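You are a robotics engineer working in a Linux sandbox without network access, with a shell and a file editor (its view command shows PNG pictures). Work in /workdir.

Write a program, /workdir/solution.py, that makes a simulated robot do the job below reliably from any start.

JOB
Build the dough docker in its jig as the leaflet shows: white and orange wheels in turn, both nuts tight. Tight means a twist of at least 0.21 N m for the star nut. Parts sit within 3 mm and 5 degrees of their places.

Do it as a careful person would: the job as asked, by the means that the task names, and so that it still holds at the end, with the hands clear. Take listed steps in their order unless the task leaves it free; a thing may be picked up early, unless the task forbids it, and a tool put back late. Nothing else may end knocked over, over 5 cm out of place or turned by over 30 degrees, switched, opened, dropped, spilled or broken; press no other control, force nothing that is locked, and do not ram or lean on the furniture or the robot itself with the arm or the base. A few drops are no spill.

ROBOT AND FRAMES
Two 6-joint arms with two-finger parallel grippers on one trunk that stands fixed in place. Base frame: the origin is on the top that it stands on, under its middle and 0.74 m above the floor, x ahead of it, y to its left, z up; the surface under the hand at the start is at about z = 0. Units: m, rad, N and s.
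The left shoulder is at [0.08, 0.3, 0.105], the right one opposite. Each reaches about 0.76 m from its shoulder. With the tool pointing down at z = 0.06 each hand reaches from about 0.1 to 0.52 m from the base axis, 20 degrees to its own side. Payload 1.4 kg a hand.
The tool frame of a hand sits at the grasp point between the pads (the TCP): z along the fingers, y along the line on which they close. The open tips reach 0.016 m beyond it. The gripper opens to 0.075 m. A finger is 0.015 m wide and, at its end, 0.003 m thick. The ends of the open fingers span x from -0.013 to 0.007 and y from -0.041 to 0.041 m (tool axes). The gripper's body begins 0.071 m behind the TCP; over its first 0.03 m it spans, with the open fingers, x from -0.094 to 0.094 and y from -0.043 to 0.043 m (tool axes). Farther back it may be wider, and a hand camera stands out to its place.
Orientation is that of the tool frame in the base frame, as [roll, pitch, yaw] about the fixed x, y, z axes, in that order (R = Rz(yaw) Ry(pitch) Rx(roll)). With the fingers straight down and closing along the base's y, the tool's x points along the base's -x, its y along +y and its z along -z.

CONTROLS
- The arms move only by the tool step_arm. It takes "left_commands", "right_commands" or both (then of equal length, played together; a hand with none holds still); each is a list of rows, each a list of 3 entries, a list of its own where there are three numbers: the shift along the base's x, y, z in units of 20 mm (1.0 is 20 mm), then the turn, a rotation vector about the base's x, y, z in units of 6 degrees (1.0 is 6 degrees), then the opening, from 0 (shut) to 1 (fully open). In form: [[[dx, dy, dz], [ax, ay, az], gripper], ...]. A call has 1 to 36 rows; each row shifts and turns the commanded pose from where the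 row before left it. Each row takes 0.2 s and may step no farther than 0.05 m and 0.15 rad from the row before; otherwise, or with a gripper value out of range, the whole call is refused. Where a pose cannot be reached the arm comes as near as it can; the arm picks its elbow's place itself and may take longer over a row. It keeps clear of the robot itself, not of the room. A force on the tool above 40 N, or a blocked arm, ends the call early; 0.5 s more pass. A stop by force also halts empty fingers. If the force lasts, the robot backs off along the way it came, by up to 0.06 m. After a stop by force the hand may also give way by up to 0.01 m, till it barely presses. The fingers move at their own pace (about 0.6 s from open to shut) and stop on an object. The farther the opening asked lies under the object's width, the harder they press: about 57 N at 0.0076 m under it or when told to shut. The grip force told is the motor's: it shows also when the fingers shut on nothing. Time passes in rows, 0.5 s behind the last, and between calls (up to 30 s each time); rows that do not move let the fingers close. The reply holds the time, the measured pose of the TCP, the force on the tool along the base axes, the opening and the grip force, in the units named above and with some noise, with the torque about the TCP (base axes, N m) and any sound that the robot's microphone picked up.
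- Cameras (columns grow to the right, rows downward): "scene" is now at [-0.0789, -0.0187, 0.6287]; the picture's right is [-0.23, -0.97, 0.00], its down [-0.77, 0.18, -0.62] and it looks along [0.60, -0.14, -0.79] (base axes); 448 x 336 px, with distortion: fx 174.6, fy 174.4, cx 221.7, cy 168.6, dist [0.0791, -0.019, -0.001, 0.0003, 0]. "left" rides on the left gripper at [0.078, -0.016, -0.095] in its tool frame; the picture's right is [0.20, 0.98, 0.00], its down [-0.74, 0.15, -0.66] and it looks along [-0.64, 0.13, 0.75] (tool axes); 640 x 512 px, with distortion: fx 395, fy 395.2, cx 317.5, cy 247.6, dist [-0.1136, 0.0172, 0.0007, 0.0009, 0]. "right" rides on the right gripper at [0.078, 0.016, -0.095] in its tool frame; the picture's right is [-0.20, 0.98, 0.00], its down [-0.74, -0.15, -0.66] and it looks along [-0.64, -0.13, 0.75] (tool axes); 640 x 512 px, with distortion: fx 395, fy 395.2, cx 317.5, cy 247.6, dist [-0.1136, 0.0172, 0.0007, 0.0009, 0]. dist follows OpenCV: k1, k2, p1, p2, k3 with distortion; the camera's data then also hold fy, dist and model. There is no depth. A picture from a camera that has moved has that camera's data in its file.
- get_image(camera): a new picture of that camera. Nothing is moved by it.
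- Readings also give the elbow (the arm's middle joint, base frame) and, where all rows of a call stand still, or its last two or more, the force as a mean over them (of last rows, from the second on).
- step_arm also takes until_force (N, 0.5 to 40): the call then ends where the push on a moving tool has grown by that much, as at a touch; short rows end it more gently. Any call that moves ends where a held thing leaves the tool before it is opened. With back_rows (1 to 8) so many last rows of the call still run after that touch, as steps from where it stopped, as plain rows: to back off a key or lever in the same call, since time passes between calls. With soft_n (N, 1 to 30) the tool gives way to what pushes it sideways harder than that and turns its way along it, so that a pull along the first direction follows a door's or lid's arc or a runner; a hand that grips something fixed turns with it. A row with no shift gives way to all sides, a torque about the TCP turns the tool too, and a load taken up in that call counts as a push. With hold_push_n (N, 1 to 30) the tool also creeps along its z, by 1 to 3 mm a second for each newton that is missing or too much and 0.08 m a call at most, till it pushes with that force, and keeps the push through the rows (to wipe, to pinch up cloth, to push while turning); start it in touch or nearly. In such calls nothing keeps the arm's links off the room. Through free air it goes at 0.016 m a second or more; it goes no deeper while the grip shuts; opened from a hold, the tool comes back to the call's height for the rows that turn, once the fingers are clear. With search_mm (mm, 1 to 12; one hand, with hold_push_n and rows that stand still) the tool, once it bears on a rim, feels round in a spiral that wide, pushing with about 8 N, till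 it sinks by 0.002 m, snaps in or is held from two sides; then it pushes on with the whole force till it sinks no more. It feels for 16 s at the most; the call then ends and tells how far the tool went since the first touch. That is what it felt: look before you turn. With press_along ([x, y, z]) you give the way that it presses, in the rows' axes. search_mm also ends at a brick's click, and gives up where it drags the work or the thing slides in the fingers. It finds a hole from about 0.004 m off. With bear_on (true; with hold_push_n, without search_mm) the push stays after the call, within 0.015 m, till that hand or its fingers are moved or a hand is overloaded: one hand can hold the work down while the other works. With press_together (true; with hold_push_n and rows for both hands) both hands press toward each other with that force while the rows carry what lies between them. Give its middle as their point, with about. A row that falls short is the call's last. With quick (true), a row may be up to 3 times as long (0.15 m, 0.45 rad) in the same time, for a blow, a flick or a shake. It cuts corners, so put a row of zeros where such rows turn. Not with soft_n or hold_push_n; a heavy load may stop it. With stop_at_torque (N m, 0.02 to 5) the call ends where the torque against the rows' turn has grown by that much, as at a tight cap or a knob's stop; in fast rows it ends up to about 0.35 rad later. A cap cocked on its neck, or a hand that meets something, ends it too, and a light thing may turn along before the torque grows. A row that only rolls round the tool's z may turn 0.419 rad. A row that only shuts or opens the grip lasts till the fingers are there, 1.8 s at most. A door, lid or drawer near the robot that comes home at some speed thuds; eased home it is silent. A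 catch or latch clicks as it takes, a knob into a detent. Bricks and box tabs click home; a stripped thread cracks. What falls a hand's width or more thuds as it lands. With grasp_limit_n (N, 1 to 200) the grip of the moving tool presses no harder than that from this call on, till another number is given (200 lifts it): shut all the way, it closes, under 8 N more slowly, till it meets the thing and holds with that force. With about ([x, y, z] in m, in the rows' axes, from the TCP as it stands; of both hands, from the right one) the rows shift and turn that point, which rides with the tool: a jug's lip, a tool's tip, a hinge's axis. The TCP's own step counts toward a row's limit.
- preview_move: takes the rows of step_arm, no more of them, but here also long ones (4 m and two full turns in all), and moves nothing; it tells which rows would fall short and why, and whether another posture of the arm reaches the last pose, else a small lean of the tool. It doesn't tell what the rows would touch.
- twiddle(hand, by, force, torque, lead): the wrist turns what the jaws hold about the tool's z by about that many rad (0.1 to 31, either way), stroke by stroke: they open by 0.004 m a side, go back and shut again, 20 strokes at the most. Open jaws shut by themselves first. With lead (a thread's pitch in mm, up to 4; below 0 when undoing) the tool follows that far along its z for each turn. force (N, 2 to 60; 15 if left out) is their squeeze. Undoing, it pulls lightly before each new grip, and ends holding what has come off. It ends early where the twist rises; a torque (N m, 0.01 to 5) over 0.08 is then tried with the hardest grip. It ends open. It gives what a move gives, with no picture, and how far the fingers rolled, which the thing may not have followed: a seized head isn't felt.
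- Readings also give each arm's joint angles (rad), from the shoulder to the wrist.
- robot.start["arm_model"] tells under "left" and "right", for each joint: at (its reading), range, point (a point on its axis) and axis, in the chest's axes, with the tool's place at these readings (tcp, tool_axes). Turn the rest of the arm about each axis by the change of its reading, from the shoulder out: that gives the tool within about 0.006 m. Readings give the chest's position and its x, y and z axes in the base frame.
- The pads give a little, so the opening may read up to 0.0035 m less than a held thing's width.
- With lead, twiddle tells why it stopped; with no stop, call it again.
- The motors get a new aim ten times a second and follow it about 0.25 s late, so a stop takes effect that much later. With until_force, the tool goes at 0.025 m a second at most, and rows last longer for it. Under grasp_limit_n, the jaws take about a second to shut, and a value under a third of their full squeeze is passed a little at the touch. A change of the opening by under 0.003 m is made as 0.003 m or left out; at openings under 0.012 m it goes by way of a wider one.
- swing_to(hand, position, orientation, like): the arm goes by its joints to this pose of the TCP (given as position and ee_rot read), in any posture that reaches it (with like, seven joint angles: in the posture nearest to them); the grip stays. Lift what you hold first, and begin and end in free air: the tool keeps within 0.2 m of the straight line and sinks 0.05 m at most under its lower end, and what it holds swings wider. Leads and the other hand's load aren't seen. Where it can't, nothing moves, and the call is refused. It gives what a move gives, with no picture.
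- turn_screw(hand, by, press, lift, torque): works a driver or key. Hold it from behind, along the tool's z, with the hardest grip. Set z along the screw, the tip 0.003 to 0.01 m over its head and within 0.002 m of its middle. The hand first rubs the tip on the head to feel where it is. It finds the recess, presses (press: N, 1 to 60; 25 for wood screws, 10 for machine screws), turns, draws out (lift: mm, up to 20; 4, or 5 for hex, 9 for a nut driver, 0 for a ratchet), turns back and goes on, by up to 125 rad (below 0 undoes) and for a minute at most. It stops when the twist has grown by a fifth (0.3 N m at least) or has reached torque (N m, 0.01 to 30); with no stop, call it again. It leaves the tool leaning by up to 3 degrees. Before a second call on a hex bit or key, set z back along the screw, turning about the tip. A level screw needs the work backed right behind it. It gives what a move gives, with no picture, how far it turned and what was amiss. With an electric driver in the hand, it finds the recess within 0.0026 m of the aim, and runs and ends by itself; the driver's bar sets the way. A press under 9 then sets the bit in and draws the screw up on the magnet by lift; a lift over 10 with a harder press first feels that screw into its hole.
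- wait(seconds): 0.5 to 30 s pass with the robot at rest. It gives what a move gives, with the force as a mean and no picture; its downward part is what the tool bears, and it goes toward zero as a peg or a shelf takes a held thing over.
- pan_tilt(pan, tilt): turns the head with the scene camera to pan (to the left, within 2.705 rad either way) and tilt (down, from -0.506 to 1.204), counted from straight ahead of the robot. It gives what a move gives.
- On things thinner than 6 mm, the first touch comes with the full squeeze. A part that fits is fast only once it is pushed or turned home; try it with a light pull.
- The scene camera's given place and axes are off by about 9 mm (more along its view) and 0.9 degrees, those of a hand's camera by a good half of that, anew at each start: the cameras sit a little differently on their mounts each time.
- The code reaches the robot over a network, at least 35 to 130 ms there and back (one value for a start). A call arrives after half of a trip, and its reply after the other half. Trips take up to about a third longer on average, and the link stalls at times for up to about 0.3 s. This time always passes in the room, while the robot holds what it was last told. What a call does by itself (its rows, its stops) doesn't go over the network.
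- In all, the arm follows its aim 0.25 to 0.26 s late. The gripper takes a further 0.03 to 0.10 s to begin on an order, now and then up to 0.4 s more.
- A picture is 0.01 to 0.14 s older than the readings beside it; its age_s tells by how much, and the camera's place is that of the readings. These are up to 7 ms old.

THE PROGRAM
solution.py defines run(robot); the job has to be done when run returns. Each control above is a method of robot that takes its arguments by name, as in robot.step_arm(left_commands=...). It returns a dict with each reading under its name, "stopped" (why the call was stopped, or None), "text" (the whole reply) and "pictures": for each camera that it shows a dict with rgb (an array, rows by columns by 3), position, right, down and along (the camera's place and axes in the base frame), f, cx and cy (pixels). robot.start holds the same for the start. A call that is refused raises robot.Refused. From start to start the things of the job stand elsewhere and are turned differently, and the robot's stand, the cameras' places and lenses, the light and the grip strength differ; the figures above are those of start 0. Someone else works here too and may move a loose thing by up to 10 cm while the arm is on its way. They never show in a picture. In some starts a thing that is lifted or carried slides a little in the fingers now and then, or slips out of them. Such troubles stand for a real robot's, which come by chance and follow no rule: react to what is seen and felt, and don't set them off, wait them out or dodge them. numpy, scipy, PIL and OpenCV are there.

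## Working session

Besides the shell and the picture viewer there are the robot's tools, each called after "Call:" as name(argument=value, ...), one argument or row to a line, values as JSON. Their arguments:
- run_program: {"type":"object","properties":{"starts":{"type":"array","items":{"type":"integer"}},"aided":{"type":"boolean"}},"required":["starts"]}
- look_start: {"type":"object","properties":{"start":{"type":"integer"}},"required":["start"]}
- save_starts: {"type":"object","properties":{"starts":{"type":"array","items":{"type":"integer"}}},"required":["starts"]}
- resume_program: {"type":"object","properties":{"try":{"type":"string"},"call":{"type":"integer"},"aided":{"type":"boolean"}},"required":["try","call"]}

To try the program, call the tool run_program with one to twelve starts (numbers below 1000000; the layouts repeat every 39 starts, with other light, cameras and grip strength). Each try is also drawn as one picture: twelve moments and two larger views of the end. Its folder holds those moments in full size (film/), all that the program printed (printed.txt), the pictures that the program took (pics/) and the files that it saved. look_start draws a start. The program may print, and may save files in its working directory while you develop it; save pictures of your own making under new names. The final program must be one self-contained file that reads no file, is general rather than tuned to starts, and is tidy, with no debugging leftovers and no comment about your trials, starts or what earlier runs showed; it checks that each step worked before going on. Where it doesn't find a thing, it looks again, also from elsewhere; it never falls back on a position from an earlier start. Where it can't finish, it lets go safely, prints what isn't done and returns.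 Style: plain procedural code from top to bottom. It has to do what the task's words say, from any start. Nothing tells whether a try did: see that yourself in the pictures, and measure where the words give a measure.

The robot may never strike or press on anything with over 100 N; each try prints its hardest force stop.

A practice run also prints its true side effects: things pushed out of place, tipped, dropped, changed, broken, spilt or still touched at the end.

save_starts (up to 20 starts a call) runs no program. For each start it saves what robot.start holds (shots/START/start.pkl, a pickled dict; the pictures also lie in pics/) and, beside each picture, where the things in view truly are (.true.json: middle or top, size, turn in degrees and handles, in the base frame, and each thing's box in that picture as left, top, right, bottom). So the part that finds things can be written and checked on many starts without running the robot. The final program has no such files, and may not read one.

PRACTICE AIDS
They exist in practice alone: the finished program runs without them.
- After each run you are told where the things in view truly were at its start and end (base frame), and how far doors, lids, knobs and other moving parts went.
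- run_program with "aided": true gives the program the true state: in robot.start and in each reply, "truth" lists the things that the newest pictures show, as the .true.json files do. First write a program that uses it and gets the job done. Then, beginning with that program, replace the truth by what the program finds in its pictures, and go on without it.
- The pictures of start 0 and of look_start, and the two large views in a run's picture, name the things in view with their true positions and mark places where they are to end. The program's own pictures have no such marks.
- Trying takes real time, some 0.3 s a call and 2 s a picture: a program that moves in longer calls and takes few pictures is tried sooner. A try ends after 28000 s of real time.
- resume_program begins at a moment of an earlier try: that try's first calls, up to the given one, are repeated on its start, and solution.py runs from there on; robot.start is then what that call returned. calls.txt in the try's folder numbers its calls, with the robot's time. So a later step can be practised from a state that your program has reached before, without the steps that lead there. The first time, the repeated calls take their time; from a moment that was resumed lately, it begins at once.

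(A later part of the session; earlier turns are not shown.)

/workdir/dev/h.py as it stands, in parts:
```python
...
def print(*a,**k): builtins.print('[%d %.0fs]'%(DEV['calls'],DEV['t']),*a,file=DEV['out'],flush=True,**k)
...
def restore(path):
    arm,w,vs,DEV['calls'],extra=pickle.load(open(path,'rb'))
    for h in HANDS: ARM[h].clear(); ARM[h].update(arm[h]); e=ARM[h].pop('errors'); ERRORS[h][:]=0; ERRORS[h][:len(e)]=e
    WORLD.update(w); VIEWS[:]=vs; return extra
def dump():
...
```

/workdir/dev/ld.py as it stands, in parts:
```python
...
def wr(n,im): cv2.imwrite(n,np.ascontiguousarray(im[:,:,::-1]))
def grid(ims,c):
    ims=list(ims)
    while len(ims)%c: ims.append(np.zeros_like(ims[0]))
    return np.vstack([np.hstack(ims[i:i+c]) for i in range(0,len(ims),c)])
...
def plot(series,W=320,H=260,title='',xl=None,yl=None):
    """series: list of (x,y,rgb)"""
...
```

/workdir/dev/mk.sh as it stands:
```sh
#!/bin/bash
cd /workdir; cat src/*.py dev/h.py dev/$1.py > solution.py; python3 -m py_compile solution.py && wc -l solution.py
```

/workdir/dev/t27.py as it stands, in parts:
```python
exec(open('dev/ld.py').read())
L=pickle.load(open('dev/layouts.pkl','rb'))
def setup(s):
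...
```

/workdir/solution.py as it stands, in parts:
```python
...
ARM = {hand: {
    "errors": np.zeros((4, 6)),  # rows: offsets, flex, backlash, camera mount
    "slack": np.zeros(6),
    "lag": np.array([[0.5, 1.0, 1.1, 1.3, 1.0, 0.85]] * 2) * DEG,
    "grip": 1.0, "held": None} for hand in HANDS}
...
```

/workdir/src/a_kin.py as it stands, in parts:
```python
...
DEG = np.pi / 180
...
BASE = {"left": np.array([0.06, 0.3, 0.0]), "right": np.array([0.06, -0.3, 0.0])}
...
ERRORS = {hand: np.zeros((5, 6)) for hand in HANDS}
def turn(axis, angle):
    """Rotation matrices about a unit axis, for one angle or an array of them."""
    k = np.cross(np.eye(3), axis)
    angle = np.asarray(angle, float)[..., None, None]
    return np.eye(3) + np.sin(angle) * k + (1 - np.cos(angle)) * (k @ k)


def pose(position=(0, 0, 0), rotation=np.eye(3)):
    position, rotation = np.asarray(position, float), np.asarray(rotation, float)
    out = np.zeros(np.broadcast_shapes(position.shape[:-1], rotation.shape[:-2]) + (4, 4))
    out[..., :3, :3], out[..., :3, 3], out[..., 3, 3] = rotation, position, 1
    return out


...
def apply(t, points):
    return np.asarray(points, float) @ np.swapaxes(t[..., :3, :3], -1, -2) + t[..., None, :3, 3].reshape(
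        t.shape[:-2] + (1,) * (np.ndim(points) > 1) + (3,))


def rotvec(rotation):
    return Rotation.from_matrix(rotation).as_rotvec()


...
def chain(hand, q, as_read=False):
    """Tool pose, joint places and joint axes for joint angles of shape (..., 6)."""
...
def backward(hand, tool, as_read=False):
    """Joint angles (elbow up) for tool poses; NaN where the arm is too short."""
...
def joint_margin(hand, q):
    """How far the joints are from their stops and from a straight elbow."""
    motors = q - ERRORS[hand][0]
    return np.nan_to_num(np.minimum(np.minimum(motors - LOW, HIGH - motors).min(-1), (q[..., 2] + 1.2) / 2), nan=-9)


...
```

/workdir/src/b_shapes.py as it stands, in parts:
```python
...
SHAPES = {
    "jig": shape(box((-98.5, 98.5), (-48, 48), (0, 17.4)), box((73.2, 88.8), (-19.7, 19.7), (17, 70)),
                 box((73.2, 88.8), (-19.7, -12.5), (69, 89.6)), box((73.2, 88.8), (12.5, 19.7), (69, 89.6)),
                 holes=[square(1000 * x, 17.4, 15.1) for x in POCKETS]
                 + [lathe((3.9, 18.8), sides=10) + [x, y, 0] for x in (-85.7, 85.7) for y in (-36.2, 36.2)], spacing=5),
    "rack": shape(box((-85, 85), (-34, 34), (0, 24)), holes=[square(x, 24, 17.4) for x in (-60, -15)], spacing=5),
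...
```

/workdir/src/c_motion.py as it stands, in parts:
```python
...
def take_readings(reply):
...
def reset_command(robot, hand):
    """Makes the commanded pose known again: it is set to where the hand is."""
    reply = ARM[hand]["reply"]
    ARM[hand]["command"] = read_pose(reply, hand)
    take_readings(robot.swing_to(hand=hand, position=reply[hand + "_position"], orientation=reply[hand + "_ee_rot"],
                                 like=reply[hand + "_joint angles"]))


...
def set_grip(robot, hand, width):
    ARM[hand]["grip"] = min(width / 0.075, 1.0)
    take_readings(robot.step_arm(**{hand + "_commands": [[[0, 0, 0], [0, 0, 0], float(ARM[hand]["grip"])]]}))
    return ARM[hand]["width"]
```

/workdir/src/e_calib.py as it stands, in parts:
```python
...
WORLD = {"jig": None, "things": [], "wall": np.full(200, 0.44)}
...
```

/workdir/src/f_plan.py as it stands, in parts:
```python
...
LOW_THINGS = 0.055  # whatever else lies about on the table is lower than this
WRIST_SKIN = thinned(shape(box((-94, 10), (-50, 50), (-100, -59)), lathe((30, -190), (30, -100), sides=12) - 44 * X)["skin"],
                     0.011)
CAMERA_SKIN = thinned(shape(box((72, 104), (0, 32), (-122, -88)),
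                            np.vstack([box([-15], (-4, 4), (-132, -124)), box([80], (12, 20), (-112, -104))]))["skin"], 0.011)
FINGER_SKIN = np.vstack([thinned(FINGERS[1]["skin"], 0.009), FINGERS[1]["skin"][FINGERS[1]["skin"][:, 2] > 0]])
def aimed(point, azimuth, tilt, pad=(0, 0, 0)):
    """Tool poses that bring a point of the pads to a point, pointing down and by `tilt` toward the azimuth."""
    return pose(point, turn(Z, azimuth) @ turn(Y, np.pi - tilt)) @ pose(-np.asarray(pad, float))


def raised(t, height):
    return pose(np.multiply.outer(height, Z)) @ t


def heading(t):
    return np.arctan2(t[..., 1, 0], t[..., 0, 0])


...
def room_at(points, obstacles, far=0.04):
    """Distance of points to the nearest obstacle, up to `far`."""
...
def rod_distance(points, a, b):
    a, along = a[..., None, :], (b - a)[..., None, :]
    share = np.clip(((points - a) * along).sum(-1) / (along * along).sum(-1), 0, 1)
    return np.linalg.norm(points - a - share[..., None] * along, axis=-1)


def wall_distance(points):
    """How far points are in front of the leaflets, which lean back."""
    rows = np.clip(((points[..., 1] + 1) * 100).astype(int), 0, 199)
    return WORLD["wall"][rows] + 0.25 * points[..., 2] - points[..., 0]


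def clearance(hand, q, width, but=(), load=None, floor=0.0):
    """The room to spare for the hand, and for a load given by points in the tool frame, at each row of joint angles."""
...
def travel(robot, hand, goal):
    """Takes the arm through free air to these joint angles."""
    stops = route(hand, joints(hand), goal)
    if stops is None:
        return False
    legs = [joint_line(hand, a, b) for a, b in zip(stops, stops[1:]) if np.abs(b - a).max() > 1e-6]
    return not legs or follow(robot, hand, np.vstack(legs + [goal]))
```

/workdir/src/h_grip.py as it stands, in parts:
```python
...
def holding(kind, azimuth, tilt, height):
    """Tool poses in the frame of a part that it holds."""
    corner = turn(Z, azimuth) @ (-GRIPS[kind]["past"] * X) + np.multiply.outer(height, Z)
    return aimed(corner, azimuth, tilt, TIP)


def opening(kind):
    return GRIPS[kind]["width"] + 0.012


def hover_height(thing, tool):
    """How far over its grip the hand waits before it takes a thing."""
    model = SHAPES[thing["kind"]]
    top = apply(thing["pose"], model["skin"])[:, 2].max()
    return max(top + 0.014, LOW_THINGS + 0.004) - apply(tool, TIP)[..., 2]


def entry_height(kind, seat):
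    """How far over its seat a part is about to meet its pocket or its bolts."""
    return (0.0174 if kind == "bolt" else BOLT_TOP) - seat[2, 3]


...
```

```bash
cd /workdir && cat > dev/why.py <<'E'
import inspect
def why(hand,q,width,but=(),load=None,floor=-0.04):
    tools,places,_=chain(hand,q[None]); fingers=np.vstack([(FINGER_SKIN+width/2*Y)*[1,s,1] for s in(-1,1)])
    cam=CAMERA_SKIN*[1,-1 if hand=='left' else 1,1]; own=np.vstack([WRIST_SKIN,cam,fingers]); nb=len(WRIST_SKIN)+len(cam); P=apply(tools,own)[0]; m=np.clip(0.1*(0.005-own[:,2]),0,0.005); R={}
    for t in WORLD['things']+[dict(kind='jig',pose=WORLD['jig'])]:
        if not any(t is b for b in but): R[t['kind']+'%.2f'%t['pose'][0,3]]=room_at(P,[(SHAPES[t['kind']],t['pose'])])-m
    R['wall']=wall_distance(P)-.01; R['low']=P[:,2]-np.where(np.arange(len(own))<nb,LOW_THINGS,floor)
    k=min(R,key=lambda k:R[k].min()); c=clearance(hand,q[None],width,but,floor=floor)[0]
    return '%s %.0f@%s'%(k,R[k].min()*1000,(own[R[k].argmin()]*1000).round()) if c>R[k].min()-1e-6 else 'body %.0f'%(c*1000)
def explain(t,seat):
    g=GRIPS[t['kind']]
    for h in WORLD['hands']:
        for name,P in(('pick',t['pose']),('place',seat)):
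            rows=[]
            for az in g['azimuths']:
                for tilt in g['tilts']:
                    T=P@holding(t['kind'],az*DEG,tilt*DEG,g['heights'][0]); H=np.linspace(0,1,4)*max(hover_height(t,T),.06) if name=='pick' else np.linspace(.064*(seat[2,3]<.03 and t['kind'] in('wheel','side arm')),.085 if t['kind']=='bolt' else entry_height(t['kind'],seat)+.015,5)
                    q=backward(h,raised(T,H)); m=joint_margin(h,q); c=clearance(h,q,opening(t['kind']),[t],floor=-.04) if m.min()>-1 else 0*m-1
                    rows.append((min(m.min()/.04,c.min()/.002+1),az,tilt,m,q,c,H))
            for sc,az,tilt,m,q,c,H in sorted(rows,key=lambda r:-r[0])[:2]:
                print('  ',h,name,az,tilt,'margin %.2f'%m.min(),q[m.argmin()],'h%.0f'%(H[c.argmin()]*1000),why(h,q[c.argmin()],opening(t['kind']),[t]) if m.min()>-1 else '')
E
cat > dev/t28.py <<'E'
__name__='x'; exec(open('dev/t27.py').read()); exec(open('dev/why.py').read())
for a in sys.argv[1:]:
    s,i=map(int,a.split(':')); setup(s)
    for n,(kind,col,x,z) in enumerate(STEPS):
        seat=WORLD['jig']@pose([x,0,z]); c=[t for t in WORLD['things'] if t['kind']==kind and 'done' not in t]
        if not c: WORLD['things'].append(dict(kind=kind,pose=seat,done=1)); continue
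        t=c[0]
        if n==i: print(a,kind,t['pose'][:2,3],heading(t['pose'])/DEG); explain(t,seat); break
        t['pose']=seat; t['done']=1
E
python3 dev/t28.py 33:2 34:0 0:11 2:3 2:5 6:9 14:10 37:11 4:9 35:11
```

```text
33:2 side arm [0.29 0.3 ] -108.0
   left pick 180 5 margin 0.43 [ 0.14 -0.1   0.52  1.1   0.08 -1.12] h0 low 20@[ 10.  50. -59.]
   left pick 180 12 margin 0.45 [ 0.05 -0.14  0.56  1.08  0.2  -1.2 ] h0 low 18@[ 10.  50. -59.]
   left place 0 12 margin 0.10 [ 0.52  0.09 -0.14  1.43 -0.1   0.51] h64 bolt0.34 -2@[-38.  -4. -59.]
   left place 0 5 margin -0.01 [ 0.48  0.2  -0.26  1.55 -0.04  0.48] h64 bolt0.34 -2@[-38.  -4. -59.]
34:0 bolt [ 0.29 -0.21] 1.0
   left pick 0 12 margin -9.00 [-1.14   nan   nan   nan  0.19 -1.15] h0 
   left pick 0 5 margin -9.00 [-1.1    nan   nan   nan  0.08 -1.12] h0 
   left place 315 19 margin 0.09 [-0.71  0.54 -0.75  1.45 -0.02  0.07] h0 rack0.35 35@[ -94.  -50. -100.]
   left place 330 19 margin 0.08 [-0.72  0.55 -0.76  1.46  0.06 -0.19] h0 rack0.35 35@[ -94.  -50. -100.]
   right pick 45 19 margin 0.23 [ 0.32 -0.21  0.18  1.31  0.15 -0.46] h0 bolt0.34 8@[-48. -16. -36.]
   right pick 0 19 margin 0.25 [ 0.38 -0.21  0.18  1.29 -0.11  0.34] h0 bolt0.34 8@[-59.  13. -41.]
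   right place 0 12 margin -9.00 [ 0.78   nan   nan   nan -0.15  0.77] h0 
   right place 0 5 margin -9.00 [ 0.74   nan   nan   nan -0.06  0.74] h0 
0:11 nut [ 0.5  -0.26] 146.0
   left pick 30 22 margin -9.00 [-0.89   nan   nan   nan -0.28  2.36] h0 
   left pick 30 16 margin -9.00 [-0.91   nan   nan   nan -0.21  2.33] h0 
   left place 330 28 margin 0.21 [-1.02  0.58 -0.77  1.32  0.23 -0.45] h0 side arm0.35 6@[  6. -21.  15.]
   left place 330 34 margin 0.35 [-1.04  0.43 -0.51  1.12  0.28 -0.44] h0 side arm0.35 6@[  6. -21.  15.]
   right pick 210 34 margin 0.70 [ 0.11  0.26  0.2   0.52 -0.1   0.15] h0 low -20@[104.   0. -88.]
   right pick 210 28 margin 0.62 [ 0.1   0.35  0.04  0.69 -0.08  0.15] h0 wall -33@[-94.  50. -59.]
   right place 30 16 margin 0.17 [ 0.69  0.2  -0.27  1.36 -0.05  0.16] h0 side arm0.35 6@[ 6. 21. 15.]
   right place 30 22 margin 0.31 [ 0.7   0.09 -0.12  1.23 -0.07  0.17] h0 side arm0.35 6@[ 6. 21. 15.]
2:3 wheel [0.12 0.38] 74.0
   left pick 72 22 margin 0.04 [ 0.69 -0.62  0.8   1.5   0.37 -1.88] h0 body -10
   left pick 72 28 margin -0.02 [ 0.53 -0.55  0.79  1.55  0.44 -2.07] h0 body -11
   left place 0 34 margin 0.44 [ 0.53 -0.28  0.22  1.1  -0.29  0.46] h64 bolt0.32 16@[-33. -23. -32.]
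   left place 36 34 margin 0.48 [ 0.36 -0.31  0.25  1.05  0.15 -0.22] h64 bolt0.32 15@[-39. -24. -41.]
2:5 wheel [0.51 0.66] -133.0
   left pick 144 34 margin 0.11 [ 0.73  0.98 -0.99  1.06 -0.29  0.46] h0 low -11@[104.  -0. -88.]
   left pick 180 34 margin 0.20 [ 0.65  0.88 -0.79  0.9   0.09 -0.14] h0 low -11@[104.  -0. -88.]
   left place 324 34 margin 0.11 [ 0.64 -0.08  0.02  1.42 -0.56  1.21] h0 bolt0.32 3@[-38.  -4. -59.]
   left place 72 34 margin 0.25 [ 0.23 -0.16  0.11  1.29  0.5  -0.94] h0 bolt0.32 3@[-38.  -4. -59.]
6:9 side arm [0.41 0.42] -2.0
   left pick 0 18 margin 0.66 [ 0.34  0.24  0.16  0.87 -0.11  0.36] h0 handle0.38 -5@[  -8.  -50. -100.]
   left pick 0 12 margin 0.53 [ 0.32  0.34  0.03  1.01 -0.07  0.35] h0 handle0.38 -5@[ 10. -50. -59.]
   left place 0 24 margin 0.36 [ 0.24 -0.09  0.08  1.18 -0.1   0.22] h0 wheel0.33 12@[ 6. 18.  7.]
   left place 0 30 margin 0.47 [ 0.26 -0.19  0.19  1.06 -0.13  0.23] h0 wheel0.33 11@[  6. -18.   7.]
14:10 nut [0.3  0.44] -126.0
   left pick 150 22 margin 0.71 [ 0.52 -0.09  0.77  0.51 -0.04  0.09] h20 body -2
   left pick 150 16 margin 0.66 [ 0.51 -0.06  0.48  0.87 -0.03  0.09] h0 body -2
   left place 330 22 margin 0.21 [ 0.23  0.09 -0.14  1.33 -0.26  0.71] h0 side arm0.35 6@[  6. -21.  15.]
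   left place 30 22 margin 0.29 [ 0.15  0.05 -0.09  1.25  0.14 -0.35] h0 side arm0.35 6@[ 6. 21. 15.]
37:11 nut [0.15 0.34] -168.0
   left pick 90 28 margin -0.12 [ 0.76 -0.49  1.05  1.28 -0.41  2.18] h0 body -19
   left pick 90 34 margin -0.28 [ 0.89 -0.37  1.02  1.32 -0.45  2.34] h0 low -20@[104. -32. -88.]
   left place 30 16 margin 0.20 [ 0.45 -0.07  0.02  1.34  0.02 -0.07] h0 side arm0.33 6@[ 6. 21. 15.]
   left place 30 22 margin 0.30 [ 0.45 -0.17  0.12  1.23  0.03 -0.07] h0 side arm0.33 6@[ 6. 21. 15.]
4:9 side arm [0.49 0.04] -132.0
   left pick 180 36 margin -0.08 [-0.68  1.07 -1.14  1.61  0.63 -1.51] h0 low -28@[104.  -0. -88.]
   left pick 0 18 margin -9.00 [-0.52   nan   nan   nan -0.31  1.8 ] h0 
   left place 0 24 margin 0.36 [ 0.04 -0.15  0.13  1.17 -0.02  0.04] h0 wheel0.32 12@[  6. -18.   7.]
   left place 0 30 margin 0.48 [ 0.05 -0.25  0.24  1.06 -0.02  0.04] h0 wheel0.32 11@[  6. -18.   7.]
35:11 nut [0.26 0.26] 25.999999999999996
   left pick 30 22 margin 0.44 [-0.31 -0.31  0.68  1.09  0.37 -1.26] h0 bolt0.31 -5@[-85. -26. -60.]
   left pick 30 16 margin 0.44 [-0.21 -0.29  0.65  1.1   0.26 -1.18] h0 bolt0.31 -5@[-69. -24. -48.]
   left place 330 22 margin 0.24 [ 0.01 -0.22  0.16  1.3  -0.19  0.5 ] h0 side arm0.34 6@[  6. -21.  15.]
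   left place 30 22 margin 0.22 [-0.1  -0.21  0.15  1.31  0.22 -0.58] h0 side arm0.34 6@[ 6. 21. 15.]
```

```bash
cd /workdir && cat > dev/x_prev.py <<'E'
def main(robot):
    restore('/workdir/runs/010_start33/ck_52.pkl'); take_readings(robot.start); WORLD['hands']=['left']
    h='left'; set_grip(robot,h,0.042); travel(robot,h,backward(h,aimed([0.26,0.3,0.1],0,0))); reset_command(robot,h)
    C=ARM[h]['command']; out=[]; rng=np.random.default_rng(0); n=0; ERRORS[h][:]=0
    while n<500:
        r,az,tilt,z,roll=rng.uniform([.07,-150,-30,0.002,-15],[.16,150,30,.06,15]); roll*=n%2
        T=pose([.06+r,.3,z])@pose(rotation=turn(Z,az*DEG)@turn(Y,np.pi-tilt*DEG)@turn(X,roll*DEG))@pose(-TIP); q=backward(h,T)
        if joint_margin(h,q)<0.03: continue
        n+=1; rows=[[((T[:3,3]-C[:3,3])/.02).tolist(),(rotvec(T[:3,:3]@C[:3,:3].T)/(6*DEG)).tolist(),0.56]]
        t=robot.preview_move(left_commands=rows)['text']; out.append((r,az,tilt,z,roll,q,t))
        if n<12: print('%.3f %.0f %.0f %.3f'%(r,az,tilt,z),t[:400])
    pickle.dump(out,open('prev.pkl','wb'))
E
dev/mk.sh x_prev
```

```text
1210 solution.py
```

Call:
resume_program(
  try="010_start33",
  call=52,
)

```text
start 33: the program ran to its end; ended at 194 s after 503 calls; force stops 0; side effects: none; picture: runs/013_start33/film.png
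truly, at the start (base frame, m): long bolt middle [0.281, 0.175, 0.083], turned -104.0 degrees; side arm middle [0.294, 0.305, 0.004], turned -108.0 degrees; long bolt middle [0.324, 0.164, 0.083], turned -104.0 degrees; side arm middle [0.466, 0.287, 0.004], turned -98.0 degrees; pin wheel middle [0.202, 0.431, 0.011], turned -28.0 degrees; pin wheel middle [0.302, 0.571, 0.011], turned 35.0 degrees; pin wheel middle [0.139, 0.531, 0.011], turned 137.0 degrees; pin wheel middle [0.337, 0.695, 0.011], turned -36.0 degrees; pin wheel middle [0.402, 0.575, 0.011], turned -83.0 degrees; docker handle middle [0.433, 0.137, 0.078], turned -104.0 degrees; star nut middle [0.186, 0.211, 0.008], turned 149.0 degrees; star nut middle [0.23, 0.343, 0.008], turned 101.0 degrees; bolt rack middle [0.339, 0.16, 0.035], turned -104.0 degrees; thumb nut middle [0.38, -0.12, 0.007], turned -90.0 degrees; ring burr middle [0.318, -0.46, 0.012], turned -90.0 degrees; grain mill leaflet middle [0.634, -0.25, 0.133], turned -90.0 degrees
truly, at the end (base frame, m): long bolt middle [0.281, 0.175, 0.083], turned -104.0 degrees; side arm middle [0.294, 0.305, 0.004], turned -108.0 degrees; long bolt middle [0.324, 0.164, 0.083], turned -104.0 degrees; side arm middle [0.466, 0.287, 0.004], turned -98.0 degrees; pin wheel middle [0.202, 0.431, 0.011], turned -28.0 degrees; pin wheel middle [0.302, 0.571, 0.011], turned 35.0 degrees; pin wheel middle [0.139, 0.531, 0.011], turned 137.0 degrees; pin wheel middle [0.337, 0.695, 0.011], turned -36.0 degrees; pin wheel middle [0.402, 0.575, 0.011], turned -83.0 degrees; star nut middle [0.186, 0.211, 0.008], turned 149.0 degrees; star nut middle [0.23, 0.343, 0.008], turned 101.0 degrees; bolt rack middle [0.339, 0.16, 0.035], turned -104.0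 degrees; ring burr middle [0.318, -0.46, 0.012], turned -90.0 degrees; spindle middle [0.415, -0.522, 0.081], turned -90.0 degrees; burr housing middle [0.27, 0.0, 0.019], turned -90.0 degrees; spindle holder middle [0.415, -0.522, 0.015], turned -90.0 degrees
calls 555 sim 142 real 57 cpu 1
```

```bash
cd /workdir && cat runs/013_start33/log.txt | cut -c1-330; cat > dev/t29.py <<'E'
exec(open('dev/ld.py').read())
import re,collections
O=pickle.load(open('runs/013_start33/prev.pkl','rb'))
print(collections.Counter(re.sub(r'-?[\d.]+','#',o[-1])[:200] for o in O).most_common(8))
E
python3 dev/t29.py
```

```text
[56 142s] 0.127 -69 -28 0.003 every row is in reach
[57 142s] 0.152 32 14 0.034 every row is in reach
[58 142s] 0.086 109 2 0.019 left hand would fall short: row 1 (row 1: the arm would meet the robot's body; short by 0.034 m and 0.524 rad; no clear posture reaches the last pose from here; it does with the tool turned by [-0.175, 0.489, 0.017] rad about the base axes)
[59 142s] 0.073 -113 10 0.040 left hand would fall short: row 1 (row 1: the arm would meet the robot's body; short by 0.035 m and 0.506 rad; no clear posture reaches the last pose from here)
[60 142s] 0.132 -33 -22 0.044 every row is in reach
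[61 142s] 0.098 -4 23 0.056 left hand would fall short: row 1 (row 1: the arm would meet the robot's body; short by 0.059 m and 0.244 rad; no clear posture reaches the last pose from here; it does with the tool turned by [0.349, 0.349, 0.175] rad about the base axes)
[62 142s] 0.121 -53 6 0.022 every row is in reach
[63 142s] 0.150 -82 7 0.007 every row is in reach
[64 142s] 0.141 -78 23 0.005 every row is in reach
[65 142s] 0.084 -15 18 0.015 left hand would fall short: row 1 (row 1: the arm would meet the robot's body; short by 0.085 m and 0.279 rad; no clear posture reaches the last pose from here)
[66 142s] 0.106 -90 -25 0.036 every row is in reach
[555 142s] checkpoint
[('every row is in reach', 249), ("left hand would fall short: row # (row #: the arm would meet the robot's body; short by # m and # rad; no clear posture reaches the last pose from here; it does with the tool turned by [#, #, #] rad a", 164), ("left hand would fall short: row # (row #: the arm would meet the robot's body; short by # m and # rad; no clear posture reaches the last pose from here)", 87)]
```

```bash
cd /workdir && cat > dev/t29.py <<'E'
exec(open('dev/ld.py').read())
O=pickle.load(open('runs/013_start33/prev.pkl','rb')); A=np.array([o[:5] for o in O]); Q=np.array([o[5] for o in O]); ok=np.array(['every' in o[-1] for o in O])
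tools,places,_=chain('left',Q); cam=CAMERA_SKIN*[1,-1,1]; box_=cam[cam[:,0]>.07]; fing=np.vstack([(FINGER_SKIN+.021*Y)*[1,s,1] for s in(-1,1)])
def d(P): 
    p=apply(tools,P); return rod_distance(p,BASE['left'],BASE['left']+.1*Z).min(1),rod_distance(p,places[:,1],places[:,2]).min(1)
palm=WRIST_SKIN[WRIST_SKIN[:,2]>-.101]; G,R=(0,160,0),(255,0,0); two=lambda x,y,t:plot([(x[ok],y[ok],G),(x[~ok],y[~ok],R)],600,450,t)
c,p,f=d(box_),d(palm),d(fing)
wr('dev/m.png',grid([two(abs(A[:,1]),A[:,0]*1000,'az r'),two(np.minimum(*c)*1000,np.minimum(*p)*1000,'cam palm'),two(c[0]*1000,c[1]*1000,'cam base,upper'),two(p[0]*1000,p[1]*1000,'palm base,upper'),two(A[:,2],A[:,0]*1000,'tilt r'),two(np.minimum(*c)*1000,f[0]*1000,'cam finger')],3))
for i in np.argsort(A[:,0]):
    if ok[i] and A[i,0]<.102: print(A[i]*[1000,1,1,1000,1],end=' ')
E
python3 dev/t29.py
```

```text
[ 70.02  39.64 -11.94  38.46  -7.46] [ 71.2   31.12 -24.16  52.61   0.  ] [ 71.61  23.99 -18.53  58.58 -11.78] [ 74.32  46.9  -29.29   5.04 -14.31] [ 75.62  17.55 -28.9   26.85  -0.  ] [ 76.88  10.27 -20.06  48.82 -14.32] [ 81.2   34.87 -13.73  24.34  -9.79] [ 81.25  12.51 -17.59  48.44   0.  ] [ 82.17  47.05 -17.11  47.29  -0.  ] [ 85.83  45.22 -17.91  23.69  -0.  ] [ 86.12  74.47 -24.8   26.7   -0.  ] [ 88.63  33.03 -29.16   8.48  -0.  ] [88.88 37.85 -0.18 12.86  0.  ] [ 89.84  46.44 -11.65  59.82 -11.73] [ 90.49  48.94 -23.67  38.41   2.17] [ 93.45   8.31 -29.24  51.    -8.33] [ 94.45  19.73   8.76  13.58 -13.97] [ 94.54 -20.04 -22.04  59.51   0.  ] [ 95.14  54.25 -13.4   50.8   -0.  ] [ 95.31  83.91 -12.54  26.45  -9.62] [ 96.06 -83.85 -26.97  49.76  14.17] [96.61 28.67 -8.65 44.7   2.77] [ 96.63  22.32 -21.42   2.8   -0.  ] [98.23 49.41 -8.1  21.43  4.4 ] [ 99.42  28.11 -17.8   28.64  -7.64] [ 99.53  -6.57 -28.35  10.52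   9.43] [ 99.61 -69.54 -18.67  18.3    0.  ] [100.63 -59.04   2.74  37.52   3.32] [101.71 -75.18  -1.99  55.78  -0.  ] 
```

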